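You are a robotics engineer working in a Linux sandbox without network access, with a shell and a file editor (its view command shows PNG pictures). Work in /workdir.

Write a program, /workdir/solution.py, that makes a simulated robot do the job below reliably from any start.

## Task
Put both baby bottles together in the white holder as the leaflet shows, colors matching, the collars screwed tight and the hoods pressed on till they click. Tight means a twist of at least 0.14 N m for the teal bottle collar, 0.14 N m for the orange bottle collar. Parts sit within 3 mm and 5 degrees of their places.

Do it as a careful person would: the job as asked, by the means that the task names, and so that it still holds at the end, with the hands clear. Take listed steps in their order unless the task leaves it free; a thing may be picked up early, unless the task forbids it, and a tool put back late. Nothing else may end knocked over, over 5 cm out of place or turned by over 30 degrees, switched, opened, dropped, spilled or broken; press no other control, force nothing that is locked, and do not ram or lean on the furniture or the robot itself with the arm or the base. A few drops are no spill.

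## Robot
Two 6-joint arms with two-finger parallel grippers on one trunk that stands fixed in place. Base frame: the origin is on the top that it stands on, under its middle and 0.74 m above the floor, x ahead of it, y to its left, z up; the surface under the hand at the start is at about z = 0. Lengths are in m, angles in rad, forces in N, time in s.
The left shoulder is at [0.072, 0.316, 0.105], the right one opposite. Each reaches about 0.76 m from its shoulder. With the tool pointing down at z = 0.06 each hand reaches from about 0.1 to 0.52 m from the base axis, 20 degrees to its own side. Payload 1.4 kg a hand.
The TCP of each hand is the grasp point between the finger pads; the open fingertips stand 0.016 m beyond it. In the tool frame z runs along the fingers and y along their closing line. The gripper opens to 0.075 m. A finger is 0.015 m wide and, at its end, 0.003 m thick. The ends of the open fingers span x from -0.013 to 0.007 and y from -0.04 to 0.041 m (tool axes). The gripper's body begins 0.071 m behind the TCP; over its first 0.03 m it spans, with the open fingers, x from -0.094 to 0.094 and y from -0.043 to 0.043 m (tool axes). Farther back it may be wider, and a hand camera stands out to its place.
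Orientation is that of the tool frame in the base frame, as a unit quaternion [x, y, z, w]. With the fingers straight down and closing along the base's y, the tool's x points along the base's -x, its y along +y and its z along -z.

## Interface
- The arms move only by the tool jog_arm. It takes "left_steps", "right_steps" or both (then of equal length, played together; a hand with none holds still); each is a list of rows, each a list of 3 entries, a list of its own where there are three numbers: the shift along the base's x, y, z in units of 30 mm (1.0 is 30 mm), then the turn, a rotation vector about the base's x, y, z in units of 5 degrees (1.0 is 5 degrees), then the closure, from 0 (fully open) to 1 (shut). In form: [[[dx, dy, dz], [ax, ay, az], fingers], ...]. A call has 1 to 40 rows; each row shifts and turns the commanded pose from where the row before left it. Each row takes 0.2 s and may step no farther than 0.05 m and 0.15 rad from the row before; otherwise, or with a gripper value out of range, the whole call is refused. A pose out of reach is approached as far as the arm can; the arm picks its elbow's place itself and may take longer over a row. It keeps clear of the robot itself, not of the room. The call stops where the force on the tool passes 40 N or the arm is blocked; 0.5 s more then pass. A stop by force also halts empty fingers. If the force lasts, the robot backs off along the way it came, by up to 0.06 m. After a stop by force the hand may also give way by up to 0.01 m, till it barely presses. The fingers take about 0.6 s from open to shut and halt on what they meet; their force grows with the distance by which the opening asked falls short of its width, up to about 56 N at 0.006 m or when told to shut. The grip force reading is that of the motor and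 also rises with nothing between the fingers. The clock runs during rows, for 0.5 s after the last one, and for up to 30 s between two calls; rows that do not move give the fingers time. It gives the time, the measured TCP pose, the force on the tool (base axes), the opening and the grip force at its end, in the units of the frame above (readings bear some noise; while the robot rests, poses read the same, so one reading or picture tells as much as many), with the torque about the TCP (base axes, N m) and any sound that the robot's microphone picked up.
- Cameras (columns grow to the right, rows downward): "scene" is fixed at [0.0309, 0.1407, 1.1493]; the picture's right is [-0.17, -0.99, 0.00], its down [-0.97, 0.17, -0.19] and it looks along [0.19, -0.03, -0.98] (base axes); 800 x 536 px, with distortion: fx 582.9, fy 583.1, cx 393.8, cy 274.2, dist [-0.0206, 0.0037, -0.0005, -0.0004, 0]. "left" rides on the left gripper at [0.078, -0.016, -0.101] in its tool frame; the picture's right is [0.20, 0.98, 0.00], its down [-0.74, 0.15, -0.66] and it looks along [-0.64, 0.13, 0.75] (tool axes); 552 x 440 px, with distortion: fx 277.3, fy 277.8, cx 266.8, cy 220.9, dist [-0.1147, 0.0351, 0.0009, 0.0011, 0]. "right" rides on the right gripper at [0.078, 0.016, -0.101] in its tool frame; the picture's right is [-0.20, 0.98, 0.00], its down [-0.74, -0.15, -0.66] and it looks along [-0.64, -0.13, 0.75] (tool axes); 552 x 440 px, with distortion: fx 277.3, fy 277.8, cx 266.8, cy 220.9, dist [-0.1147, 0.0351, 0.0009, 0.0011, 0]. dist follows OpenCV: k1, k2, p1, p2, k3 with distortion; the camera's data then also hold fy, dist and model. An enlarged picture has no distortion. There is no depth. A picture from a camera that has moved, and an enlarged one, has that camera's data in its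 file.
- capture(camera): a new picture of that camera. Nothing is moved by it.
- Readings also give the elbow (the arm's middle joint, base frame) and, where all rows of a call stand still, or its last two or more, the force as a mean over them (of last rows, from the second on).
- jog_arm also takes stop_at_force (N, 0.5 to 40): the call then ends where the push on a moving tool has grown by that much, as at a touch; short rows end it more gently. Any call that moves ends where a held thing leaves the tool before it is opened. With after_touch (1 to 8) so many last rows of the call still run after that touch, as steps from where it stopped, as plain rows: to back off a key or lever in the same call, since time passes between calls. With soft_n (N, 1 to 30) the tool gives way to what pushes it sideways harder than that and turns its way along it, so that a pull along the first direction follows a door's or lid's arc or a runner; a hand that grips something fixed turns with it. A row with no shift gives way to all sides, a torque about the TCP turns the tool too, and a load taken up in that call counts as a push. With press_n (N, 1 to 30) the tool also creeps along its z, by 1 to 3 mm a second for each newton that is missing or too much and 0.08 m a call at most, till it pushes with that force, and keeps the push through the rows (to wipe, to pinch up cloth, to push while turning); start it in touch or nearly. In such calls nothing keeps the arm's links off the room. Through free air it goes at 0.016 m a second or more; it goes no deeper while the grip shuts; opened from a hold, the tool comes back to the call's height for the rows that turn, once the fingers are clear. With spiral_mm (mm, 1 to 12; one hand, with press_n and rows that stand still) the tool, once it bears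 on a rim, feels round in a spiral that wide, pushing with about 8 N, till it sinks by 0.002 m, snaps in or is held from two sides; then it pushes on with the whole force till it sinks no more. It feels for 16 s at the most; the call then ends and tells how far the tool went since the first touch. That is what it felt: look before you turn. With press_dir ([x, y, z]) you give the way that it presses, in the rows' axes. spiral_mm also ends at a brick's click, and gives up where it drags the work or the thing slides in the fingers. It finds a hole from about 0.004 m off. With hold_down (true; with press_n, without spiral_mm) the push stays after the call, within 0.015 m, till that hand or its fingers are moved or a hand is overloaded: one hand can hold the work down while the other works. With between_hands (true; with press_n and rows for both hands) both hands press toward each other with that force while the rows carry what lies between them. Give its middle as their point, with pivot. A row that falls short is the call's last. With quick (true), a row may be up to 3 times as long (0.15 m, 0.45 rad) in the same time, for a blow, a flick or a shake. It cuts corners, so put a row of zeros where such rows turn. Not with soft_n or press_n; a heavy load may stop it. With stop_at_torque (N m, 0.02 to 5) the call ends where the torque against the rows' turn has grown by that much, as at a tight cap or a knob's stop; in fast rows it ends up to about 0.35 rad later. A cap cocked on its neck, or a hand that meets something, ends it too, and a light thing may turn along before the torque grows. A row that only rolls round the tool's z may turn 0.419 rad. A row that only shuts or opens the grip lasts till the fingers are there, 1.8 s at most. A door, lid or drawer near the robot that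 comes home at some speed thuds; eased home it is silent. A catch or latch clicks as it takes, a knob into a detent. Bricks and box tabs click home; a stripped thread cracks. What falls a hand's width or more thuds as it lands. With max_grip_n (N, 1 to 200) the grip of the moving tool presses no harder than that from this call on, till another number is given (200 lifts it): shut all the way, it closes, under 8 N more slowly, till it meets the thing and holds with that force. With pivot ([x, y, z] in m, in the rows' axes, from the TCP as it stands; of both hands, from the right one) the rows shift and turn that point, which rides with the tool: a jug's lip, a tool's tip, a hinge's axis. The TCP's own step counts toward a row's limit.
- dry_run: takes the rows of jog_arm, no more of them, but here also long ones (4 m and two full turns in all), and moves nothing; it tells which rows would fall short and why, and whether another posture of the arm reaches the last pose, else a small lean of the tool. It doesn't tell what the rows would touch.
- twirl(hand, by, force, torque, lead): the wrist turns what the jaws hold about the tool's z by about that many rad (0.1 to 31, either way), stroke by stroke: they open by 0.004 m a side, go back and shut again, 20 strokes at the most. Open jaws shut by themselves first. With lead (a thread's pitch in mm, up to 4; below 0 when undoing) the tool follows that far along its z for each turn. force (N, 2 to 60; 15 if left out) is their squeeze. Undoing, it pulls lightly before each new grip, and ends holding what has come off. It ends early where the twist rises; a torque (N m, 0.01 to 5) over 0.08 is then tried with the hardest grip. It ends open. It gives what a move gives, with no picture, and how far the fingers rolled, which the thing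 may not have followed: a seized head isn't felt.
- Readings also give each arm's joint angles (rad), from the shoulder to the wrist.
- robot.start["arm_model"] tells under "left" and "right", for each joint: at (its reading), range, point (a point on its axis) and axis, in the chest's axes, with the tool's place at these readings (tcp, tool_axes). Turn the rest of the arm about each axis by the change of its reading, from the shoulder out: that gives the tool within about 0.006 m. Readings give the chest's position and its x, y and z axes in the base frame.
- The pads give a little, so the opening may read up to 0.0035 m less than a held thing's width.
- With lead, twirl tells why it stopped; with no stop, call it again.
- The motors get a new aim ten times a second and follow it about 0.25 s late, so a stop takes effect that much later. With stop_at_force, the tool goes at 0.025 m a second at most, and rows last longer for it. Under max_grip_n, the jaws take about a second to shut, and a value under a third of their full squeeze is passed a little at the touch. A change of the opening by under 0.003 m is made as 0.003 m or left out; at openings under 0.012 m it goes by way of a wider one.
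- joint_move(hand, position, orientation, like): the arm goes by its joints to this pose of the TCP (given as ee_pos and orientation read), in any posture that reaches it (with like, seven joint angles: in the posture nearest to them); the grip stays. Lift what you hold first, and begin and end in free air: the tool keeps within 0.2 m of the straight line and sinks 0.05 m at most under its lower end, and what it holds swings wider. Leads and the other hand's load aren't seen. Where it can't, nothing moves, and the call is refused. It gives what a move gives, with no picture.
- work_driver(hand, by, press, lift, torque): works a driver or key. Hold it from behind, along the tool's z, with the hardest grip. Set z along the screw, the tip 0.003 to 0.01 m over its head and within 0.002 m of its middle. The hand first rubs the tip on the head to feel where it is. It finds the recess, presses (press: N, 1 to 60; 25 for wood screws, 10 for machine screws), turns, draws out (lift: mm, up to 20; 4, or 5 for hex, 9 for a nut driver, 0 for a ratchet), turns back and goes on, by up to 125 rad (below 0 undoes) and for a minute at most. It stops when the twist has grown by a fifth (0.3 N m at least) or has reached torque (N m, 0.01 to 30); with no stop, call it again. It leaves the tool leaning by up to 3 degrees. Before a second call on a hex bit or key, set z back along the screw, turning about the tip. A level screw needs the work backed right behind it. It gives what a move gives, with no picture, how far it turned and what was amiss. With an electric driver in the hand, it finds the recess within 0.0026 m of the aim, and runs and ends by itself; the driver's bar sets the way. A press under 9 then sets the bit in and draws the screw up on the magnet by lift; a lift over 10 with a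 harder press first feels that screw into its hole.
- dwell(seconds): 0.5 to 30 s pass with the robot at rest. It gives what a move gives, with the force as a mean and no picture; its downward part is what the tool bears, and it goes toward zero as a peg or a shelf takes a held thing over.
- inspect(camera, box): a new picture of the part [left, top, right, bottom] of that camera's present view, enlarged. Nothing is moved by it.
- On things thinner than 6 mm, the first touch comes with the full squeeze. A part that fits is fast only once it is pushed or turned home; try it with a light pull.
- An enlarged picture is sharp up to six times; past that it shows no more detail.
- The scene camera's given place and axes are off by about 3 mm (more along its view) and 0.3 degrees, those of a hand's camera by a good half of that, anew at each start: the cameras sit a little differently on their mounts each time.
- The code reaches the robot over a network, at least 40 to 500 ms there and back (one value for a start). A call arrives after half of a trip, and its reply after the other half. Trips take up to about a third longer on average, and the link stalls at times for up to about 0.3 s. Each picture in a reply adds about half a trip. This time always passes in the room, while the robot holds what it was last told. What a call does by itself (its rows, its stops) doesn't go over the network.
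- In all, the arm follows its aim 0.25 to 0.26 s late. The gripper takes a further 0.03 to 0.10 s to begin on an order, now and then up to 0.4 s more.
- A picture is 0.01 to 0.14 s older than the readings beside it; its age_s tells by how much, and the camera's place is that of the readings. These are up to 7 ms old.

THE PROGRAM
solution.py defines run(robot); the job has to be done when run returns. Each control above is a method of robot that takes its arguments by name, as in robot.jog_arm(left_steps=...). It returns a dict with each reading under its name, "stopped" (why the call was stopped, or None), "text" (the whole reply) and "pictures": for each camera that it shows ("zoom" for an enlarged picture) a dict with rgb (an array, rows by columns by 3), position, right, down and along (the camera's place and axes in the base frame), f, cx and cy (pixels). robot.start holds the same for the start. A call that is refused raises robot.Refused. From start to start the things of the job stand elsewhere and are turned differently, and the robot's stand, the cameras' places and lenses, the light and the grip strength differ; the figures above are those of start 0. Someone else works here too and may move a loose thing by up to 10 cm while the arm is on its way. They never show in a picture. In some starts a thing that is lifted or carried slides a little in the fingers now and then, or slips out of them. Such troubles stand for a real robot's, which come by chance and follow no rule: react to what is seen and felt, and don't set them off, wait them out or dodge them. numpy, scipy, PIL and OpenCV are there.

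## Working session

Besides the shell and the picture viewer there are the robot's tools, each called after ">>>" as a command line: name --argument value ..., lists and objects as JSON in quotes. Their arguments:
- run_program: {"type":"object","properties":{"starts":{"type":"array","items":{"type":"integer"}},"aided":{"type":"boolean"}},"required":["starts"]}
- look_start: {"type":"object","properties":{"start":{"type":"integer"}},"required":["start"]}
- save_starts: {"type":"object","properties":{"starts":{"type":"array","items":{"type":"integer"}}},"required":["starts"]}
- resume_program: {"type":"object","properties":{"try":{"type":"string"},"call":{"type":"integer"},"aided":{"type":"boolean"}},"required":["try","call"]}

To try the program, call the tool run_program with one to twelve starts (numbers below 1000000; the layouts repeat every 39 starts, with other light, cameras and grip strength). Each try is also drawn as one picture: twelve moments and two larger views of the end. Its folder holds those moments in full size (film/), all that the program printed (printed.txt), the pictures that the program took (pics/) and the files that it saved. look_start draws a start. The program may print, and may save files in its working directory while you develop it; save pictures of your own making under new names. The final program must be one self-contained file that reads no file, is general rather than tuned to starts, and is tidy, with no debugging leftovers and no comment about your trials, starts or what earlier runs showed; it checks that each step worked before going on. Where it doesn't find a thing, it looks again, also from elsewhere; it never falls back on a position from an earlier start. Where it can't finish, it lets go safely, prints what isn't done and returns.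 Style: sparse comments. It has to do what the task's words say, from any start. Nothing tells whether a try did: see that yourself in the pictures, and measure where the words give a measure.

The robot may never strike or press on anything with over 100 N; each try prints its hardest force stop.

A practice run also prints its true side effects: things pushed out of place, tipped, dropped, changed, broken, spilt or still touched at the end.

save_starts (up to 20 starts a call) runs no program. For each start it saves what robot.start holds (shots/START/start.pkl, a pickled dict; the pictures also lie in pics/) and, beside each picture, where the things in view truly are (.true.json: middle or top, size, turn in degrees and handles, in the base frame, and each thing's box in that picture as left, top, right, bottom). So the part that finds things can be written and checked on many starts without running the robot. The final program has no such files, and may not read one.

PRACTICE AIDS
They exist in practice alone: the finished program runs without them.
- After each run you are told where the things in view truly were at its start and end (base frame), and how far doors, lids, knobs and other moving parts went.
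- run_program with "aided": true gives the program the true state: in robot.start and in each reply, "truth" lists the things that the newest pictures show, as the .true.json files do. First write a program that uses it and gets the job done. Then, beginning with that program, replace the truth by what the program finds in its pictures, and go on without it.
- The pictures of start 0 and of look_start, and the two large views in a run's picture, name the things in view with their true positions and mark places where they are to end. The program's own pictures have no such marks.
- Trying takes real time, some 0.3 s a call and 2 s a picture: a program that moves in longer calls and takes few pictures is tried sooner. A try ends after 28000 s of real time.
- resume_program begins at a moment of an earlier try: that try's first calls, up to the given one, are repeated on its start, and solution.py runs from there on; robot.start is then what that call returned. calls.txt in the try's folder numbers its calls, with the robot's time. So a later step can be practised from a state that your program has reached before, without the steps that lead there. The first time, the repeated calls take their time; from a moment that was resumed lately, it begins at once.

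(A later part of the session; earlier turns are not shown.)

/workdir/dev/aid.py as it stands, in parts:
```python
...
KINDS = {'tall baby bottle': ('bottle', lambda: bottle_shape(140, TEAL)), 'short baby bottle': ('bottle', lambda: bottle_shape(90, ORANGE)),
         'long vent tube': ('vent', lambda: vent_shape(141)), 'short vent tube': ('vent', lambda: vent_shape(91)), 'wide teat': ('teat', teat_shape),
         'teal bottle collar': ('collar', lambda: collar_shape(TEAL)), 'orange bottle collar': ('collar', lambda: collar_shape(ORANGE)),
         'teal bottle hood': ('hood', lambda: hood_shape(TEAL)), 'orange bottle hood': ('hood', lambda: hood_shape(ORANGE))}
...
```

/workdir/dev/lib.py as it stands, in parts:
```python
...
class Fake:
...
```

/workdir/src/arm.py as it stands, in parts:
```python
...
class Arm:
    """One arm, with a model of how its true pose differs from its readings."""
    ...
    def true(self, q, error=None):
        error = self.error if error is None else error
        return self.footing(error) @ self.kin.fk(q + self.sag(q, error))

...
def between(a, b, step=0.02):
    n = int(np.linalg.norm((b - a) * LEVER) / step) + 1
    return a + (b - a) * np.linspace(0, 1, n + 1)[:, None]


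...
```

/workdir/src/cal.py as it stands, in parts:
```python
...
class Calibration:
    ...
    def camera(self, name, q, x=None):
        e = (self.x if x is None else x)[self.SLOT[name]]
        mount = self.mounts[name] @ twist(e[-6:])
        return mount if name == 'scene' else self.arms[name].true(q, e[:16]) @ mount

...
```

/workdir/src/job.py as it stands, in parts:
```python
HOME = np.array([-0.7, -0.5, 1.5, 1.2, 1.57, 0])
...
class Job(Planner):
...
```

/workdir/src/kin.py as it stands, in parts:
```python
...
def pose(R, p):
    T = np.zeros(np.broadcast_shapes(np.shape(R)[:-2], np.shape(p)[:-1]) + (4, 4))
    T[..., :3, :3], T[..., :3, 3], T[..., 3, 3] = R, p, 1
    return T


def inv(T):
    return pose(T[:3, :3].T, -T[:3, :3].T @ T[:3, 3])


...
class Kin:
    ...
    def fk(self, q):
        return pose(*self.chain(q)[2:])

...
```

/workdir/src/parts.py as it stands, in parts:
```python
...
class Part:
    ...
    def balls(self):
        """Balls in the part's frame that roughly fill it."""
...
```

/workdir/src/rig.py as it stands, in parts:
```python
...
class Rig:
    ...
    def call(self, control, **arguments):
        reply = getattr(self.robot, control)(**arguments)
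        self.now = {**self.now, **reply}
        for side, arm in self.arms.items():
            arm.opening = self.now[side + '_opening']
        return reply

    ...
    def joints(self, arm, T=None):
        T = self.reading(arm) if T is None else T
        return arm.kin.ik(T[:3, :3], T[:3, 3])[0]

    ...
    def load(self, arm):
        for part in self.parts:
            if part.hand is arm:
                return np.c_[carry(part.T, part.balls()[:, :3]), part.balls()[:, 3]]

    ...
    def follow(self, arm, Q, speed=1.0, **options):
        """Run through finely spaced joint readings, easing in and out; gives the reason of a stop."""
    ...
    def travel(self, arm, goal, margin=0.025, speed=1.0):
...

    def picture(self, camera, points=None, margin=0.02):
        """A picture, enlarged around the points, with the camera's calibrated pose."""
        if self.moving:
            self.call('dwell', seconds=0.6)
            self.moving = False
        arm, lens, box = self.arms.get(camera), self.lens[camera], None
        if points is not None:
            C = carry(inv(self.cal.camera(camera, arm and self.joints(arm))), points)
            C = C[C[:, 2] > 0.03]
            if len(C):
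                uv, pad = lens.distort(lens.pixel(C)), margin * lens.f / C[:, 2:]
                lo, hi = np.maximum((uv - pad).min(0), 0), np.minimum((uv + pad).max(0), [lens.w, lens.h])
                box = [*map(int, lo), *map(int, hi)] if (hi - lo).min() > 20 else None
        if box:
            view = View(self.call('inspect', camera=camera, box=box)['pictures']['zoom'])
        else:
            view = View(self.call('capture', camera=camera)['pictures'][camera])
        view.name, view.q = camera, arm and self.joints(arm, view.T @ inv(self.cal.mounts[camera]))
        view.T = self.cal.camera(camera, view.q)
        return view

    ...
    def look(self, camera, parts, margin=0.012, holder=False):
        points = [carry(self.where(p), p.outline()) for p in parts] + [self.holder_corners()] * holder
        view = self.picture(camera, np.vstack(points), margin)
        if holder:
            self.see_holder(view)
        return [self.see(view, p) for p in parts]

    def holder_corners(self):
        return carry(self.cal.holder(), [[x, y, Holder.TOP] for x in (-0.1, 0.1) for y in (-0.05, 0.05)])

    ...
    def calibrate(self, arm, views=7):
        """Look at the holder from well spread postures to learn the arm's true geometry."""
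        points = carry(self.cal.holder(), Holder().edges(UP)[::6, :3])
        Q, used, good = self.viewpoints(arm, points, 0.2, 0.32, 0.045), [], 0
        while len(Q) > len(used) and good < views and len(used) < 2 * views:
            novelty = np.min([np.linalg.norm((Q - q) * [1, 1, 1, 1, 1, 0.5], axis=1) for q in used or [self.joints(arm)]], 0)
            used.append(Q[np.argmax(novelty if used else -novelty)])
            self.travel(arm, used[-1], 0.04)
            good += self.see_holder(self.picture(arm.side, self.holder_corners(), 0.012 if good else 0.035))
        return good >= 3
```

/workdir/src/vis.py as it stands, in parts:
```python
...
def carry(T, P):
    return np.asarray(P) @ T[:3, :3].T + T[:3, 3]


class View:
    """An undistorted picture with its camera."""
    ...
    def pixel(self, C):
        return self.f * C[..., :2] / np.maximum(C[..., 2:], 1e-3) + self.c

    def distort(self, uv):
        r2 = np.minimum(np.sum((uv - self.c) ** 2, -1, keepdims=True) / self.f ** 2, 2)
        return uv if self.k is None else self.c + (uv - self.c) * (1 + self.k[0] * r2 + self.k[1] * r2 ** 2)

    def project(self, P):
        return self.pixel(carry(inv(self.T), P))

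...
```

```bash
cd /workdir && for f in lib aid e6 e9 e10 td td2 tp resume; do echo "#### $f"; cat dev/$f.py; done; cat dev/res.sh pr
```

```text
#### lib
for f in ('src/kin.py','src/vis.py','src/arm.py','src/cal.py','src/parts.py','src/find.py','src/rig.py','src/job.py','dev/aid.py'): exec(open(f).read())
import sys; sys.path.insert(0,'dev'); from mont import mont
np.set_printoptions(suppress=True,linewidth=200)
rng=np.random.default_rng(0)
none=lambda P:np.zeros(len(P),bool)
class Fake:
    def __init__(s,n): s.start=pickle.load(open(f'shots/{n}/start.pkl','rb'))
def logview(e):
    v=View(dict(rgb=e['rgb'],f=e['f'],cx=e['c'][0],cy=e['c'][1],right=e['T'][:3,0],down=e['T'][:3,1],along=e['T'][:3,2],position=e['T'][:3,3])); v.name=e['name']; v.q=e['q']; return v
def draw(im,v,shape,T,col=(255,0,255),r=1):
    for q in image_edges(v,shape.edges(inv(T)[:3,3]),T)[0]: cv2.circle(im,tuple(np.clip(np.round(q),-99,9999).astype(int)),r,col,-1)
#### aid


import pickle, time
LOGV = []
HOME = np.array([-0.7, -0.5, 1.5, 1.2, 1.57, 0])
def truthT(o):
    R = rot([0, 0, np.radians(o['yaw'])])
    if o['tilt'] > 45: R = R @ rot([np.radians(o['tilt']), 0, 0])
    return pose(R, np.array(o['centre']) - R[:, 2] * o['size'][2] / 2)
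KINDS = {'tall baby bottle': ('bottle', lambda: bottle_shape(140, TEAL)), 'short baby bottle': ('bottle', lambda: bottle_shape(90, ORANGE)),
         'long vent tube': ('vent', lambda: vent_shape(141)), 'short vent tube': ('vent', lambda: vent_shape(91)), 'wide teat': ('teat', teat_shape),
         'teal bottle collar': ('collar', lambda: collar_shape(TEAL)), 'orange bottle collar': ('collar', lambda: collar_shape(ORANGE)),
         'teal bottle hood': ('hood', lambda: hood_shape(TEAL)), 'orange bottle hood': ('hood', lambda: hood_shape(ORANGE))}
def from_truth(rig, things):
    rig.parts, rig.others = [], [Block(pose(rot([0, 0.49, 0]), [0.57, 0.0, 0.133]), [0.01, 0.25, 0.16])]
    for o in things:
        T = pose(rot([0, 0, np.radians(o['yaw'])]), o['centre']); s = np.array(o['size']) / 2
        if o['name'] in KINDS:
            k, mk = KINDS[o['name']]; p = Part(o['name'], k, mk()); p.rest(truthT(o))
            p.cov = seen_from(pose(p.T[:3, :3], [0, 0, 0]), spread(3, 3, 1, .3, .3, 3 if k == 'vent' else 0)); rig.parts.append(p)
        elif o['name'] == 'bottle holder':
            if not rig.holder_found: rig.cal.loosen(3, truthT(o)); rig.holder_found = True
        elif o['name'] == 'drying stand': rig.others += [Block(pose(T[:3, :3], [*o['centre'][:2], 0]), [s[0], s[1], .006])] + [post(*carry(T, p)[:2], .012, .05) for p in ([-.045, 0, 0], [-.1, 0, 0]) if abs(p[0]) < s[0] and abs(p[1]) < s[1]]
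        elif 'leaflet' in o['name']: pass
        else: rig.others.append(Block(T, s))
def fmt(T): return np.round(untwist(T) * np.repeat([1e3, 57.3], 3), 1)
def spy(rig):
    old = rig.picture
    def pic(*a, **k):
        v = old(*a, **k); LOGV.append(dict(rgb=v.rgb, f=v.f, c=v.c, T=v.T, name=v.name, q=v.q, t=rig.now['t'], doubt=rig.cal.doubt(v.name, v.q))); return v
    rig.picture = pic
def done():
    pickle.dump(LOGV, open('log.pkl', 'wb')); print(' ' * 3000)
#### e6
def note(self, tag, arm, *a):
    h = arm.side; r = self.now
    print('%.1f' % r['t'], tag, h, 'F', r[h + '_force'], 'M', r[h + '_torque'], 'op', r[h + '_opening'], r[h + '_gripper_force'], r.get('stopped'), r.get('sound', ''), *a)
Job.note = note
def tr(job, part):
    c = [o for o in job.now['truth'] if o['name'] == part.name]
    if not c: return None
    o = min(c, key=lambda o: np.linalg.norm(np.array(o['centre']) - job.where(part)[:3, 3])); return o['centre'], o['tilt']
def info(job, part):
    T = job.where(part); f = part.fit
    return '%s q%.2f s%.2f sur%.0f mid %s tilt %.1f truth %s' % (part.name, f.quality, f.seen, f.surprise, np.round(carry(T, [0, 0, part.shape.height / 2]) * 1000, 1), np.degrees(np.arccos(min(1, T[2, 2]))), tr(job, part))
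def snap(job, name):
    r = job.robot; p = job.__dict__.pop('picture'); job.robot = None
    for q in job.parts: q.__dict__.pop('fit', None)
    d = dict(job.__dict__); d.pop('now')
    pickle.dump(dict(x=job.cal.x, P=job.cal.P, mounts=job.cal.mounts, parts=[(q.name, q.T, q.cov, q.hand and q.hand.side) for q in job.parts], closure={h: a.closure for h, a in job.arms.items()}, t=job.now['t']), open(name + '.pkl', 'wb'))
    job.robot = r; job.picture = p; print('SNAP', name, job.now['t'])
def fetch(job, part, seat):
    for _ in range(3):
        _, arm, tilt, spot = job.plan(part, seat)
        print('PLAN', part.name, arm.side, np.degrees(tilt), spot is not None)
        job.take(arm, part, tilt); print(' ', info(job, part))
        job.look(arm.side, [part]); job.note('held', arm, info(job, part), fmt(part.T))
        if spot is None: return arm
        score, tools = job.ways_to_take(arm, part, spot, tilt); tool = tools[np.argmax(score)]; rise = part.headroom(spot)
        job.travel(arm, arm.solve(lifted(tool, rise))[0], speed=0.7)
        job.line(arm, lifted(tool, 0.01)); job.line(arm, lifted(tool, 0.001), 0.15); job.let_go(arm, part); part.cov = loose(part.T, 5, 2, 5, 2)
        job.line(arm, lifted(tool, rise)); job.look(arm.side, [part]); job.note('relay', arm, info(job, part))
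def put(job, part, seat_fn, rise, under, drop=0.0):
    arm = fetch(job, part, Seat(seat_fn(), rise, under))
    turn = job.bring(arm, part, Seat(seat_fn(), rise, under))
    job.may_slip(part); job.cal.loosen(0.5)
    job.look(arm.side, [], holder=True); print('  holder', np.round(job.cal.surprise, 1), job.cal.x[50:])
    job.look(arm.side, [part] + under[-1:]); job.note('hover', arm, info(job, part), fmt(part.T), [info(job, u) for u in under[-1:]])
    goal = lambda z: pose(turn, seat_fn()[:3, 3] + z * UP) @ inv(part.T)
    job.line(arm, goal(rise - 0.005))
    for z in ([0.035] if rise > 0.07 and part.kind == 'vent' else []) + [drop + 0.008, drop]:
        job.line(arm, goal(z), 0.2); job.note('down %.3f' % z, arm, fmt(inv(goal(z)) @ job.tool(arm)))
    job.look(arm.side, [part] + under[-1:]); job.note('low', arm, info(job, part), [info(job, u) for u in under[-1:]])
    return arm
def leave(job, arm, part, seat):
    job.let_go(arm, part); part.T = seat; part.cov = spread(1.5, 1.5, 1.5, 1.5, 1.5, 0)
    job.line(arm, lifted(job.tool(arm), part.headroom(seat)))
    job.look(arm.side, [part]); job.note('left', arm, info(job, part))
def run(robot):
    np.set_printoptions(suppress=True)
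    job = Job(robot); spy(job)
    from_truth(job, robot.start['truth'])
    try:
        for a in job.arms.values(): job.travel(a, HOME, 0.04)
        job.see_holder(job.picture('scene', job.holder_corners()))
        job.cal.P[50:] *= 0.01; job.cal.P[:, 50:] *= 0.01; job.cal.loosen(0.2, truthT([o for o in robot.start['truth'] if 'holder' in o['name']][0]))
        job.picture('scene'); from_truth(job, job.now['truth'])
        for a in job.arms.values():
            job.calibrate(a, 5); job.travel(a, HOME)
        job.picture('scene'); from_truth(job, job.now['truth'])
        N = lambda n: [p for p in job.parts if p.name == n]
        B = N('tall baby bottle') + N('short baby bottle'); V = N('long vent tube') + N('short vent tube'); T = N('wide teat')
        for b, x in zip(B, (-0.052, 0.052)):
            seat = lambda: standing(carry(job.cal.holder(), [x, 0, 0.006]))
            arm = put(job, b, seat, 0.045, []); leave(job, arm, b, seat())
        for b, v in zip(B, V):
            seat = lambda: standing(carry(b.T, [0, 0, b.shape.height]) - (v.shape.height - 0.011) * UP)
            arm = put(job, v, seat, v.shape.height + 0.005, [b], 0.011); leave(job, arm, v, seat())
        for b, v, t in zip(B, V, T):
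            seat = lambda: standing(carry(v.T, [0, 0, v.shape.height - 0.008]))
            arm = put(job, t, seat, 0.025, [b, v], 0.001); leave(job, arm, t, seat())
        job.park(arm); job.picture('scene'); snap(job, 'teats')
    finally:
        done()
#### e9
def extra(job):
    return [l for l in job.now['text'].split('\n') if not l.startswith(('left', 'right', 'chest', 't:'))]
def longest(ok, Q):
    n=len(ok); best=(0,0)
    link=ok & np.roll(ok,-1) & (np.abs(np.roll(Q,-1,0)-Q).max(1)<0.35)
    for i in range(n):
        if link[i] and not link[i-1]:
            k=0
            while link[(i+k)%n] and k<n: k+=1
            best=max(best,(k,i))
    return best
def screw(job, arm, c, b, v, t, lean, strokes):
    rim = b.T[2, 3] + b.shape.height
    mid = np.r_[c.T[:2, 3], rim]
    A = np.radians(np.arange(0, 360, 5))
    def at(a, z):
        R = tool_axes(a, lean); return pose(R, mid + np.multiply.outer(z + 0.007, UP) - 0.006 * R[..., 2])
    Q, free = arm.solve(at(A, 0 * A - 0.007)); ok = free > 0.05
    ok[ok] = clearance(arm, Q[ok], job.blocks([b, v, t, c]), None, 0.075) > 0.008
    k, i = longest(ok, Q); lo, hi = A[i], A[i] + np.radians(5 * k); print('arc', lo, hi)
    job.fingers(arm, 0.075)
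    job.travel(arm, arm.solve(at(hi, 0.045))[0]); job.look(arm.side, [c, b], holder=True); print(info(job, c))
    mid = np.r_[c.T[:2, 3], rim]
    job.line(arm, at(hi, 0.005)); job.line(arm, at(hi, -0.005), 0.2); job.settle(arm, at(hi, -0.005), 0.001)
    now = [hi, -0.005]
    def go(a, z, speed=0.6, **k):
        u = np.linspace(0, 1, 24); Q = arm.solve(at(now[0] + (a - now[0]) * u, now[1] + (z - now[1]) * u))[0]
        now[:] = a, z
        return job.follow(arm, Q, speed, **k)
    st = lambda tag: job.note(tag, arm, np.round((job.tool(arm)[:3, 3] - at(*now)[:3, 3]) * 1000, 1), tt(job, c, b), extra(job) or '')
    total = 0
    for k in range(strokes):
        z = -0.005 - min(total / 6.28 * 0.003, 0.006)
        job.fingers(arm, 0, 40); go(hi, z - 0.010, 0.2); st('press')
        go((hi + lo) / 2, z - 0.010); st('half')
        total += hi - lo
        go(lo, z - 0.010); st('turn %.1f' % total)
        go(lo, z); job.fingers(arm, 0.075); st('open')
        if job.now[arm.side + '_torque'][2] > 0.45: break
        go(hi, z, 0.9)
def run(robot):
    job = restore(robot)
    try:
        b = named(job, 'short baby bottle'); v = named(job, 'short vent tube'); t = named(job, 'wide teat', b); c = named(job, 'orange bottle collar')
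        seat = lambda: standing(carry(b.T, [0, 0, b.shape.height]) + 0.006 * UP)
        S = Seat(seat(), 0.05, [b, v, t])
        arm = fetch(job, c, S)
        turn = job.bring(arm, c, S); job.may_slip(c)
        job.look(arm.side, [c, t, b])
        mid = np.r_[t.T[:2, 3], 0.096]
        goal = lambda z: pose(turn, mid + z * UP) @ inv(c.T)
        for z in (0.04, 0.02, 0.010, 0.002):
            job.line(arm, goal(z), 0.2); job.note('down', arm, tt(job, c, t, b))
        leave(job, arm, c, standing(mid - 0.005 * UP)); job.park(arm); snap(job, 'on')
        arm = job.arms['right']
        screw(job, arm, c, b, v, t, np.radians(20), 12)
    finally:
        job.look(arm.side, [c, t, b]); done()
#### e10
def extra(job):
    return [l for l in job.now['text'].split('\n') if not l.startswith(('left', 'right', 'chest', 't:'))]
def jac(arm, q):
    P, A, R, p = arm.kin.chain(q); return np.vstack([np.cross(A, p - P).T, A.T])
DATA = []
def push(job, arm, watch, forces, K=np.array([200, 200, 200, 40, 40, 40.])):
    q0 = job.joints(arm); last = q0; p0 = job.tool(arm)
    DATA.append((arm.side, q0, q0, job.now[arm.side + '_force'], job.now[arm.side + '_torque']))
    for F in forces:
        q = q0 - F * jac(arm, q0)[2] / K
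        job.follow(arm, np.array([last, q]), 0.2); last = q
        job.note('F%d' % F, arm, np.round((job.tool(arm) - p0)[:3, 3] * 1000, 1), tt(job, *watch), extra(job) or '', [k for k in job.now if 'sound' in k or 'heard' in k])
        DATA.append((arm.side, q, job.joints(arm), job.now[arm.side + '_force'], job.now[arm.side + '_torque']))
def run(robot):
    job = restore(robot)
    try:
        b = named(job, 'short baby bottle'); v = named(job, 'short vent tube'); t = named(job, 'wide teat', b); c = named(job, 'orange bottle collar'); h = named(job, 'orange bottle hood')
        arm = job.arms['right']; arm.closure = 0.0; job.cal.loosen(2)
        c.T = standing([.357, -.139, .085]); c.cov = spread(2, 2, 2, 1, 1, 0)
        job.line(arm, lifted(job.tool(arm), 0.05)); job.look(arm.side, [c], holder=True); print(info(job, c))
        mid = np.r_[c.T[:2, 3], 0.0955]
        S = Seat(standing(mid), 0.055, [b, v, t, c])
        arm = fetch(job, h, S)
        turn = job.bring(arm, h, S); job.may_slip(h)
        job.look(arm.side, [h, c]); job.note('hover', arm, info(job, h), info(job, c))
        mid = np.r_[c.T[:2, 3], 0.0955]
        goal = lambda z: pose(turn, mid + z * UP) @ inv(h.T)
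        for z in (0.04, 0.02, 0.010, 0.004):
            job.line(arm, goal(z), 0.2); job.note('down', arm, round(job.where(h)[2, 3] * 1000 - 95.5, 1), tt(job, h, c, b))
        job.look(arm.side, [h, c])
        job.fingers(arm, 0, 25); job.note('grip', arm)
        push(job, arm, [h, c], [4, 8, 12, 16, 20, 25, 30, 35, 20, 10, 0])
        leave(job, arm, h, standing(mid))
        job.fingers(arm, 0, 30)
        for lean in (30,):
            A = HEADINGS; R = tool_axes(A, np.radians(lean)); T = pose(R, mid + 0.048 * UP - R @ [0.007, 0, 0.016])
            sc = job.ease(arm, lifted(T, 0.003), 0.03, job.blocks([h, t]), 0.0); T = T[np.argmax(sc)]; print(sc.max())
            job.travel(arm, arm.solve(lifted(T, 0.025))[0]); job.line(arm, lifted(T, 0.002), 0.2); job.settle(arm, lifted(T, 0.002), 0.001)
            push(job, arm, [h, c], [4, 8, 12, 16, 20, 25, 30, 35, 20, 10, 0])
            job.line(arm, lifted(T, 0.04))
    finally:
        pickle.dump(DATA, open('push.pkl', 'wb')); job.look(arm.side, [h, c]); done()
#### td
exec(open('dev/lib.py').read())
import json
def armballs(job,grow=0.02):
    out=[]
    for a in job.arms.values():
        C,r=a.balls(job.joints(a)); out.append(np.c_[C,r+grow])
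    return np.vstack(out)
def chart(n):
    job=Job(Fake(n)); v=job.lens['scene']; c=Chart(v.T[:3,3]); c.add(v,armballs(job)); c.colour(); return job,c
if __name__=='__main__':
    ims=[]
    for n in map(int,sys.argv[1:]):
        job,c=chart(n); m=c.maps
        im=sum(m[t][...,None]*np.array(col) for t,col in((TEAL,(0,160,160)),(ORANGE,(255,110,0)),(BLUE,(0,0,255)),(GREEN,(0,200,0)),(WHITE,(110,110,110)),(CREAM,(130,0,60))))
        ims.append(cv2.resize(np.hstack([c.rgb[150:,150:1650],np.clip(im,0,255).astype(np.uint8)[150:,150:1650]]),None,fx=.5,fy=.5,interpolation=cv2.INTER_AREA))
    cv2.imwrite('/tmp/m.png',np.vstack(ims)[...,::-1])
#### td2
exec(open('dev/td.py').read().split("if __name__")[0])
TURNS=np.radians(np.arange(0,360,15))
def mkparts():
    return [Part(n,k,mk()) for n,(k,mk) in KINDS.items() for _ in range(1+(k=='teat'))]
def detect(c,th,verbose=False):
    s=''; tr=lambda n:[o for o in th if o['name']==n]
    L=c.match(LEAFLET,WHITE,[np.eye(4)],250,140,7,np.radians(np.arange(-30,31,5)),rng,3)
    if L:
        T=L[0][2]; s+='L%.2f'%L[0][1]; c.cover(carry(T,np.vstack([LEAFLET.corners,[[.193,-.21,0],[.193,.21,0]]])),3)
        if tr('leaflet'): s+='(%.0f)'%(1000*np.linalg.norm(carry(T,[.0965,0,0])[:2]-tr('leaflet')[0]['centre'][:2]))
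    H=c.match(Holder(),WHITE,[np.eye(4)],110,50,4,np.radians(np.arange(0,360,8)),rng,4)
    if H:
        T=H[0][2]; o=tr('bottle holder')[0]; s+=' H%.2f(%.0f,%.0f)'%(H[0][1],1000*gap(T,truthT(o))[0],57*gap(T,truthT(o))[1]); c.cover(carry(T,[[x,y,z] for x in(-.1,.1) for y in(-.05,.05) for z in(0,.032)]),2)
    S=c.match(STAND,GREEN,[np.eye(4)],100,90,4,np.radians(np.arange(0,180,4)),rng,2)
    if S:
        s+=' S%.2f'%S[0][1]
        if tr('drying stand'): s+='(%.0f)'%(1000*np.linalg.norm(S[0][2][:2,3]-tr('drying stand')[0]['centre'][:2]))
    parts=mkparts(); cands=[]; memo={}
    for p in parts:
        if p.name not in memo: memo[p.name]=c.match(p.shape,p.tint,p.attitudes(),2000*p.shape.radius*(1,.6)[p.kind=='vent'],{'vent':54,'bottle':36}.get(p.kind,18),3,TURNS,rng)
        cands+=[(e,sh,T,p) for e,sh,T in memo[p.name]]
    cands.sort(key=lambda t:-t[0]); got=[]
    for e,sh,T,p in cands:
        if p.T is None and sh>.33:
            B=carry(T,p.balls()[:,:3])
            if all(min(b.distance(B).min() for b in q.blocks())>0 for q in got): p.rest(T); p.share=sh; got.append(p)
    for p in parts:
        nm=p.name[0]+p.kind[:2]; O=tr(p.name)
        vis=[c.known[tuple(np.clip(c.project(carry(truthT(o),p.outline())).astype(int),0,[1899,999]).T[::-1])].mean() for o in O]
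        if p.T is None:
            if sum(v>.8 for v in vis)>sum(q.name==p.name for q in got): s+=' %s:MISS'%nm
            continue
        mid=carry(p.T,[0,0,p.shape.height/2]); o=min(O,key=lambda o:np.linalg.norm(o['centre']-mid)); d=1000*np.linalg.norm(o['centre']-mid); a=np.degrees(np.arccos(np.clip(truthT(o)[:3,2]@p.T[:3,2],-1,1)))
        s+=' %s%.2f'%(nm,p.share)+('' if d<13 and a<14 else '!BAD(%.0f,%.0f,v%.1f)'%(d,a,min(vis)))
    return s,parts
if __name__=='__main__':
    for n in map(int,sys.argv[1:]):
        t0=time.time(); job,c=chart(n); th=json.load(open(f'shots/{n}/pics/000_scene.true.json'))['things']
        print(n,detect(c,th)[0],'%.0fs'%(time.time()-t0),flush=True)
#### tp
exec(open('dev/lib.py').read())
import json
def setup(s):
    job=Job(Fake(s)); th=json.load(open(f'shots/{s}/pics/000_scene.true.json'))['things']; from_truth(job,th)
    L=[o for o in th if o['name']=='leaflet']
    c=L[0]['centre'] if L else [.6,job.cal.x[51]*.8,.133]
    job.others[0]=Block(pose(rot([0,.49,0]),c),[.005,.21,.15]); return job
if __name__=='__main__':
 for s in map(int,sys.argv[1:]):
  job=setup(s); t0=time.time(); out=[]
  N=lambda n:[p for p in job.parts if p.name==n]
  B=N('tall baby bottle')+N('short baby bottle'); V=N('long vent tube')+N('short vent tube'); T=N('wide teat'); C=N('teal bottle collar')+N('orange bottle collar'); H=N('teal bottle hood')+N('orange bottle hood')
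  for k,(PP,dz,rise) in enumerate(((B,None,.045),(V,None,None),(T,.003,.025),(C,-.008,.06),(H,.002,.05))):
    for i,p in enumerate(PP):
        x=(-.052,.052)[i]; top=.006+B[i].shape.height
        z=.006 if k==0 else top-p.shape.height+.011 if k==1 else top+dz
        seat=Seat(standing(carry(job.cal.holder(),[x,0,z])),rise or p.shape.height+.005,[q[i] for q in (B,V,T,C)[:k] if len(q)>i])
        txt=p.kind[0]
        for _ in range(3):
            pl=job.plan(p,seat)
            if pl is None: txt+='NONE'; break
            txt+='%s%d%s'%(pl[1].side[0].upper(),round(np.degrees(pl[2])),'' if pl[0]>.8 else '(%.2f)'%pl[0])
            if pl[3] is None: break
            p.rest(pl[3]); txt+='>'
        p.rest(seat.T); out.append(txt)
  print(s,' '.join(out),'%.0fs'%(time.time()-t0),flush=True)
#### resume
def restore(robot):
    np.set_printoptions(suppress=True)
    pics = {c: robot.capture(camera=c) for c in ('left', 'right', 'scene')}
    class R:
        start = dict(robot.dwell(seconds=0.5), pictures={c: p['pictures'][c] for c, p in pics.items()})
    job = Job(R); job.robot = robot; spy(job)
    from_truth(job, job.now['truth'])
    job.cal.x, job.cal.P, job.cal.mounts = STATE['x'], STATE['P'], STATE['mounts']
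    for h, a in job.arms.items(): a.error = job.cal.x[job.cal.SLOT[h]][:16]; a.closure = STATE['closure'][h]
    job.parts = []
    for name, T, cov, hand in STATE['parts']:
        k, mk = KINDS[name]; p = Part(name, k, mk()); p.T, p.cov, p.hand = T, cov, job.arms.get(hand); job.parts.append(p)
    return job
def named(job, n, near=None):
    return min((p for p in job.parts if p.name == n), key=lambda p: 0 if near is None else np.linalg.norm((job.where(p)[:3, 3] - near.T[:3, 3])[:2]))
def tt(job, *parts):
    out = []
    for part in parts:
        c = [o for o in job.now['truth'] if o['name'] == getattr(part, 'name', part)]
        if c:
            o = min(c, key=lambda o: np.linalg.norm(np.array(o['centre']) - job.where(part)[:3, 3])) if len(c) > 1 else c[0]
            out.append('%s:%s y%d t%d' % (o['name'].split()[-1][:3], np.round(np.array(o['centre']) * 1000).astype(int), o['yaw'], o['tilt']))
    return ' '.join(out)
def turn_about(job, arm, centre, angle, dz=0.0, speed=0.5, **k):
    T = job.tool(arm); t = np.linspace(0, 1, 20)
    return job.glide(arm, pose(rot(t[:, None] * angle * UP), centre + t[:, None] * dz * UP) @ shifted(T, -centre), speed, **k)
#!/bin/sh
# res.sh state.pkl script
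cd /workdir; python - "$1" <<'P' > dev/_state.py
import sys,base64
print("\nimport base64\nSTATE = pickle.loads(base64.b64decode(%r))\n" % base64.b64encode(open(sys.argv[1],'rb').read()))
P
sed '/^def run(/,$d' dev/e6.py > dev/_e6.py; ./mk src/job.py dev/aid.py dev/_state.py dev/_e6.py dev/resume.py "$2"
#!/bin/sh
grep -v '^ *$' /workdir/runs/$1*/printed.txt | sed 's/ None / /; s/ baby bottle//g; s/ bottle / /g; s/  */ /g' | cut -c1-${2:-260}
```

View /workdir/start0/pics/000_scene.png

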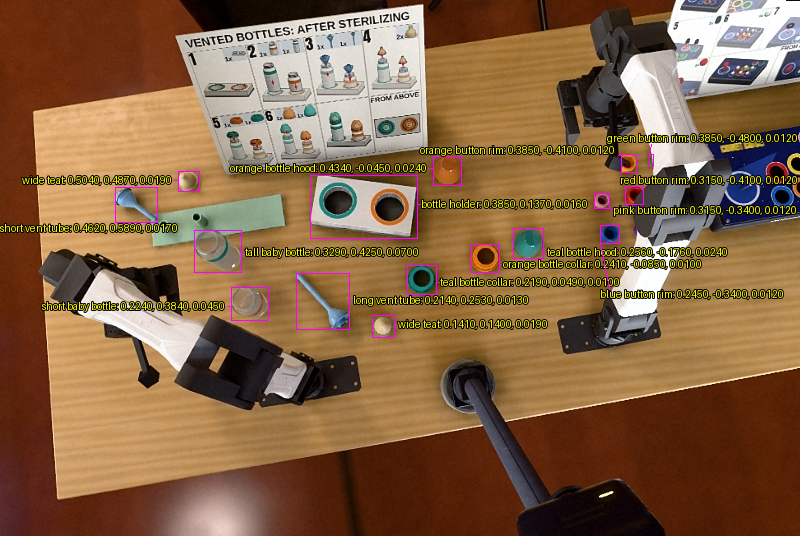

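```bash
cd /workdir && python - <<'P'
import json,collections
c=collections.Counter()
for n in range(39):
    th=json.load(open(f'shots/{n}/pics/000_scene.true.json'))['things']
    for o in th: c[o['name']]+=1
print(c)
for n in (3,19):
    th=json.load(open(f'shots/{n}/pics/000_scene.true.json'))['things']
    for o in th: print(o)
P
```

```text
Counter({'wide teat': 77, 'bottle holder': 39, 'tall baby bottle': 39, 'long vent tube': 39, 'short baby bottle': 39, 'short vent tube': 39, 'teal bottle collar': 39, 'teal bottle hood': 39, 'orange bottle collar': 39, 'orange bottle hood': 39, 'orange button rim': 34, 'drying stand': 32, 'pink button rim': 31, 'blue button rim': 27, 'red button rim': 21, 'leaflet': 21, 'green button rim': 8, 'teal button rim': 5, 'purple button rim': 4})
{'name': 'bottle holder', 'centre': [0.22, -0.226, 0.016], 'size': [0.204, 0.1, 0.032], 'yaw': -76.0, 'tilt': 0, 'foot_top_z': [0.0, 0.032], 'box': [428, 214, 509, 333]}
{'name': 'tall baby bottle', 'centre': [0.308, -0.009, 0.07], 'size': [0.056, 0.056, 0.14], 'yaw': 55.0, 'tilt': 0, 'foot_top_z': [0.0, 0.14], 'box': [332, 289, 376, 377]}
{'name': 'long vent tube', 'centre': [0.536, 0.099, 0.013], 'size': [0.042, 0.042, 0.141], 'yaw': 78.0, 'tilt': 83, 'foot_top_z': [-0.021, 0.047], 'box': [136, 321, 202, 371]}
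{'name': 'wide teat', 'centre': [0.436, 0.22, 0.019], 'size': [0.042, 0.042, 0.038], 'yaw': -113.0, 'tilt': 0, 'foot_top_z': [0.0, 0.038]}
{'name': 'short baby bottle', 'centre': [0.208, 0.116, 0.045], 'size': [0.056, 0.056, 0.09], 'yaw': 113.0, 'tilt': 0, 'foot_top_z': [0.0, 0.09], 'box': [358, 416, 405, 484]}
{'name': 'short vent tube', 'centre': [0.039, -0.116, 0.013], 'size': [0.042, 0.042, 0.091], 'yaw': 15.0, 'tilt': 79, 'foot_top_z': [-0.021, 0.048], 'box': [551, 335, 582, 399]}
{'name': 'wide teat', 'centre': [0.443, -0.214, 0.019], 'size': [0.042, 0.042, 0.038], 'yaw': -96.0, 'tilt': 0, 'foot_top_z': [0.0, 0.038], 'box': [329, 220, 354, 247]}
{'name': 'teal bottle collar', 'centre': [0.33, -0.561, 0.01], 'size': [0.056, 0.056, 0.02], 'yaw': -84.0, 'tilt': 0, 'foot_top_z': [0.0, 0.02], 'box': [466, 118, 495, 144]}
{'name': 'teal bottle hood', 'centre': [0.409, -0.394, 0.024], 'size': [0.056, 0.056, 0.048], 'yaw': -11.0, 'tilt': 0, 'foot_top_z': [0.0, 0.048], 'box': [390, 150, 422, 188]}
{'name': 'orange bottle collar', 'centre': [0.165, -0.456, 0.01], 'size': [0.056, 0.056, 0.02], 'yaw': -5.0, 'tilt': 0, 'foot_top_z': [0.0, 0.02], 'box': [531, 179, 549, 207]}
{'name': 'orange bottle hood', 'centre': [0.278, -0.438, 0.024], 'size': [0.056, 0.056, 0.048], 'yaw': -173.0, 'tilt': 0, 'foot_top_z': [0.0, 0.048], 'box': [467, 157, 500, 194]}
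{'name': 'leaflet', 'centre': [0.598, -0.2, 0.133], 'size': [0.42, 0.193, 0.265], 'yaw': -90.0, 'tilt': 0, 'foot_top_z': [0.0, 0.265], 'box': [98, 4, 357, 325]}
{'name': 'drying stand', 'centre': [0.41, 0.035, 0.023], 'size': [0.27, 0.068, 0.045], 'yaw': -90.0, 'tilt': 0, 'foot_top_z': [0.0, 0.045], 'box': [237, 285, 344, 447]}
{'name': 'bottle holder', 'centre': [0.386, 0.147, 0.016], 'size': [0.204, 0.1, 0.032], 'yaw': -92.0, 'tilt': 0, 'foot_top_z': [0.0, 0.032], 'box': [392, 229, 513, 331]}
{'name': 'tall baby bottle', 'centre': [0.26, 0.728, 0.07], 'size': [0.056, 0.056, 0.14], 'yaw': 84.0, 'tilt': 0, 'foot_top_z': [0.0, 0.14], 'box': [133, 138, 185, 197]}
{'name': 'long vent tube', 'centre': [0.141, 0.453, 0.013], 'size': [0.042, 0.042, 0.141], 'yaw': 120.0, 'tilt': 83, 'foot_top_z': [-0.021, 0.047], 'box': [234, 263, 257, 291]}
{'name': 'wide teat', 'centre': [0.441, 0.539, 0.023], 'size': [0.042, 0.042, 0.038], 'yaw': -148.0, 'tilt': 13, 'foot_top_z': [-0.002, 0.048], 'box': [287, 148, 308, 170]}
{'name': 'short baby bottle', 'centre': [0.293, 0.512, 0.045], 'size': [0.056, 0.056, 0.09], 'yaw': 173.0, 'tilt': 0, 'foot_top_z': [0.0, 0.09], 'box': [245, 195, 282, 237]}
{'name': 'short vent tube', 'centre': [0.579, 0.568, 0.013], 'size': [0.042, 0.042, 0.091], 'yaw': -74.0, 'tilt': 79, 'foot_top_z': [-0.021, 0.048], 'box': [311, 87, 333, 123]}
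{'name': 'wide teat', 'centre': [0.274, 0.591, 0.019], 'size': [0.042, 0.042, 0.038], 'yaw': 72.0, 'tilt': 0, 'foot_top_z': [0.0, 0.038], 'box': [218, 202, 240, 223]}
{'name': 'teal bottle collar', 'centre': [0.087, 0.101, 0.01], 'size': [0.056, 0.056, 0.02], 'yaw': -50.0, 'tilt': 0, 'foot_top_z': [0.0, 0.02], 'box': [372, 414, 404, 447]}
{'name': 'teal bottle hood', 'centre': [0.278, 0.303, 0.024], 'size': [0.056, 0.056, 0.048], 'yaw': -84.0, 'tilt': 0, 'foot_top_z': [0.0, 0.048], 'box': [336, 268, 367, 300]}
{'name': 'orange bottle collar', 'centre': [0.421, 0.349, 0.01], 'size': [0.056, 0.056, 0.02], 'yaw': 105.0, 'tilt': 0, 'foot_top_z': [0.0, 0.02], 'box': [358, 200, 386, 228]}
{'name': 'orange bottle hood', 'centre': [0.236, -0.1, 0.024], 'size': [0.056, 0.056, 0.048], 'yaw': 30.0, 'tilt': 0, 'foot_top_z': [0.0, 0.048], 'box': [512, 403, 547, 436]}
{'name': 'orange button rim', 'centre': [0.385, -0.31, 0.012], 'size': [0.035, 0.033, 0.024], 'yaw': -90.0, 'tilt': 0, 'foot_top_z': [0.0, 0.024], 'box': [664, 400, 688, 421]}
{'name': 'green button rim', 'centre': [0.385, -0.38, 0.012], 'size': [0.035, 0.033, 0.024], 'yaw': -90.0, 'tilt': 0, 'foot_top_z': [0.0, 0.024], 'box': [701, 422, 724, 443]}
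{'name': 'red button rim', 'centre': [0.315, -0.31, 0.012], 'size': [0.035, 0.033, 0.024], 'yaw': -90.0, 'tilt': 0, 'foot_top_z': [0.0, 0.024], 'box': [647, 435, 670, 456]}
{'name': 'pink button rim', 'centre': [0.315, -0.24, 0.012], 'size': [0.029, 0.028, 0.024], 'yaw': -90.0, 'tilt': 0, 'foot_top_z': [0.0, 0.024], 'box': [613, 415, 632, 432]}
{'name': 'teal button rim', 'centre': [0.315, -0.38, 0.012], 'size': [0.029, 0.028, 0.024], 'yaw': -90.0, 'tilt': 0, 'foot_top_z': [0.0, 0.024], 'box': [686, 459, 707, 475]}
```

```bash
cd /workdir && cat > /tmp/a.py <<'P'
exec(open('dev/lib.py').read())
import json
a=Arm('right')
for q in (HOME,):
    C,r=a.balls(q); print(np.round(a.kin.fk(q),2)); print('minz hand',(C[3:,2]-r[3:]).min(),'radius',(np.linalg.norm(C[:,:2]-a.kin.base[:2],axis=1)+r).max())
for n in range(39):
    f=Fake(n); v=View(f.start['pictures']['scene']); th=json.load(open(f'shots/{n}/pics/000_scene.true.json'))['things']
    m=[min(*(uv:=v.project(o['centre'])),v.w-uv[0],v.h-uv[1]) for o in th if o['name'] in KINDS]
    print(n,np.round(v.T[:3,3],2),np.round(v.T[:3,2],2),round(v.f),(v.w,v.h),round(min(m)),len(m),end=' | ' if n%2==0 else '\n')
P
OMP_NUM_THREADS=1 python /tmp/a.py
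```

```text
[[-0.45  0.64  0.62  0.24]
 [ 0.38  0.77 -0.52 -0.45]
 [-0.81  0.   -0.59  0.34]
 [ 0.    0.    0.    1.  ]]
minz hand 0.28119983630279455 radius 0.2555909814500389
0 [0.03 0.14 1.15] [ 0.19 -0.03 -0.98] 583 (800, 536) 139 10 | 1 [0.07 0.15 1.06] [ 0.11 -0.21 -0.97] 638 (800, 536) 56 10
2 [-0.06 -0.01  1.04] [ 0.33 -0.04 -0.94] 694 (800, 536) 138 10 | 3 [0.03 0.46 0.84] [ 0.27 -0.58 -0.77] 700 (800, 536) 79 10
4 [-0.17 -0.15  1.43] [ 0.3   0.04 -0.95] 712 (800, 536) 165 10 | 5 [-0.03 -0.09  1.05] [ 0.26  0.14 -0.95] 579 (800, 536) 162 10
6 [-0.22  0.21  1.42] [ 0.31 -0.22 -0.92] 712 (800, 536) 132 10 | 7 [-0.06  0.06  1.13] [ 0.34  0.13 -0.93] 635 (800, 536) 125 10
8 [0.05 0.09 1.02] [ 0.31 -0.1  -0.95] 712 (800, 536) 104 10 | 9 [-0.15  0.21  1.38] [ 0.31 -0.06 -0.95] 712 (800, 536) 151 10
10 [-0.1   0.25  1.5 ] [ 0.19 -0.03 -0.98] 712 (800, 536) 167 10 | 11 [0.04 0.1  1.14] [ 0.16 -0.01 -0.99] 632 (800, 536) 115 10
12 [-0.33  0.08  1.45] [ 0.39  0.1  -0.92] 712 (800, 536) 189 10 | 13 [-0.03  0.1   1.1 ] [ 0.18 -0.21 -0.96] 556 (800, 536) 88 10
14 [-0.06 -0.4   0.92] [ 0.3   0.5  -0.81] 477 (800, 536) 95 10 | 15 [0.09 0.13 1.02] [ 0.25 -0.08 -0.96] 578 (800, 536) 164 10
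16 [-0.04 -0.17  1.09] [ 0.2   0.31 -0.93] 572 (800, 536) 66 10 | 17 [-0.11  0.31  1.06] [ 0.37 -0.13 -0.92] 702 (800, 536) 103 10
18 [-0.17 -0.13  1.43] [ 0.3   0.1  -0.95] 712 (800, 536) 108 10 | 19 [0.01 0.04 1.12] [ 0.28  0.17 -0.94] 620 (800, 536) 104 10
20 [-0.1   0.1   1.05] [ 0.35 -0.21 -0.91] 683 (800, 536) 154 10 | 21 [ 0.03 -0.32  1.1 ] [ 0.27  0.1  -0.96] 675 (800, 536) 78 10
22 [0.01 0.28 1.08] [ 0.25 -0.08 -0.97] 549 (800, 536) 151 10 | 23 [-0.16 -0.18  1.38] [ 0.33  0.12 -0.94] 712 (800, 536) 131 10
24 [0.   0.02 1.11] [ 0.23  0.01 -0.97] 678 (800, 536) 85 10 | 25 [ 0.08 -0.02  1.11] [ 0.17  0.11 -0.98] 454 (800, 536) 129 10
26 [-0.17  0.39  1.48] [ 0.31 -0.11 -0.94] 712 (800, 536) 150 10 | 27 [-0.16  0.12  1.41] [ 0.27 -0.   -0.96] 712 (800, 536) 177 10
28 [ 0.02 -0.09  1.02] [ 0.35  0.14 -0.93] 669 (800, 536) 77 10 | 29 [-0.14  0.13  1.31] [ 0.33 -0.1  -0.94] 712 (800, 536) 156 10
30 [0.   0.18 1.03] [ 0.23 -0.06 -0.97] 522 (800, 536) 115 10 | 31 [0.02 0.27 1.07] [ 0.24 -0.33 -0.91] 655 (800, 536) 60 9
32 [-0.16  0.09  1.1 ] [ 0.31  0.02 -0.95] 572 (800, 536) 124 10 | 33 [-0.05  0.02  1.04] [ 0.33 -0.11 -0.94] 708 (800, 536) 113 10
34 [-0.25 -0.19  1.37] [ 0.4   0.14 -0.9 ] 703 (800, 536) 115 10 | 35 [-0.29 -0.86  1.07] [ 0.42  0.55 -0.72] 712 (800, 536) 74 10
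36 [-0.06  0.03  1.06] [ 0.28 -0.09 -0.96] 614 (800, 536) 136 10 | 37 [-0.11  0.18  1.05] [ 0.32 -0.01 -0.95] 532 (800, 536) 186 10
38 [0.02 0.06 1.08] [ 0.13  0.05 -0.99] 487 (800, 536) 88 10 | 
```

```bash
cd /workdir && python - <<'P'
s=open('src/rig.py').read()
old=s[s.index("    def picture(self, camera, points=None, margin=0.02):"):s.index("        if box:\n")]
new='''    def frame(self, camera, points, margin):
        """The part of the camera's picture that shows the points."""
        arm, lens = self.arms.get(camera), self.lens[camera]
        C = carry(inv(self.cal.camera(camera, arm and self.joints(arm))), points)
        C = C[C[:, 2] > 0.03]
        if len(C):
            uv, pad = lens.distort(lens.pixel(C)), margin * lens.f / C[:, 2:]
            lo, hi = np.maximum((uv - pad).min(0), 0), np.minimum((uv + pad).max(0), [lens.w, lens.h])
            return [*map(int, lo), *map(int, hi)] if (hi - lo).min() > 20 else None

    def picture(self, camera, box=None):
        """A picture, or its enlarged part, with the camera's calibrated pose."""
        if self.moving:
            self.call('dwell', seconds=0.6)
            self.moving = False
        arm = self.arms.get(camera)
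'''
s=s.replace(old,new)
s=s.replace("view = self.picture(camera, np.vstack(points), margin)","view = self.picture(camera, self.frame(camera, np.vstack(points), margin))")
s=s.replace("self.picture(arm.side, self.holder_corners(), 0.012 if good else 0.035))","self.picture(arm.side, self.frame(arm.side, self.holder_corners(), 0.012 if good else 0.035)))")
open('src/rig.py','w').write(s)
P
cat > dev/e11.py <<'P'
def run(robot):
    job = Job(robot); out = []
    try:
        for arm in job.arms.values():
            q = job.joints(arm); up = q - [0, 0.45, 0, 0, 0, 0]
            job.follow(arm, np.vstack([between(q, up, 0.01), between(up, HOME, 0.01)]))
        lens = job.lens['scene']; w, h = lens.w, lens.h
        for swing in (-0.7, -2.0, 0.5):
            for arm in job.arms.values(): job.travel(arm, np.r_[swing, HOME[1:]])
            balls = np.vstack([np.c_[a.balls(job.joints(a))] for a in job.arms.values()])
            for x in (0, 0.47):
                for y in (0, 0.47):
                    v = job.picture('scene', [int(x * w), int(y * h), int((x + 0.53) * w), int((y + 0.53) * h)])
                    out.append(dict(rgb=v.rgb, f=v.f, c=v.c, T=v.T, name=v.name, q=v.q, balls=balls, swing=swing, truth=job.now['truth']))
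    finally:
        pickle.dump(out, open('tiles.pkl', 'wb')); print(job.now['t']); print(' ' * 3000)
P
./mk src/job.py dev/aid.py dev/e11.py
```

```text
(no output)
```

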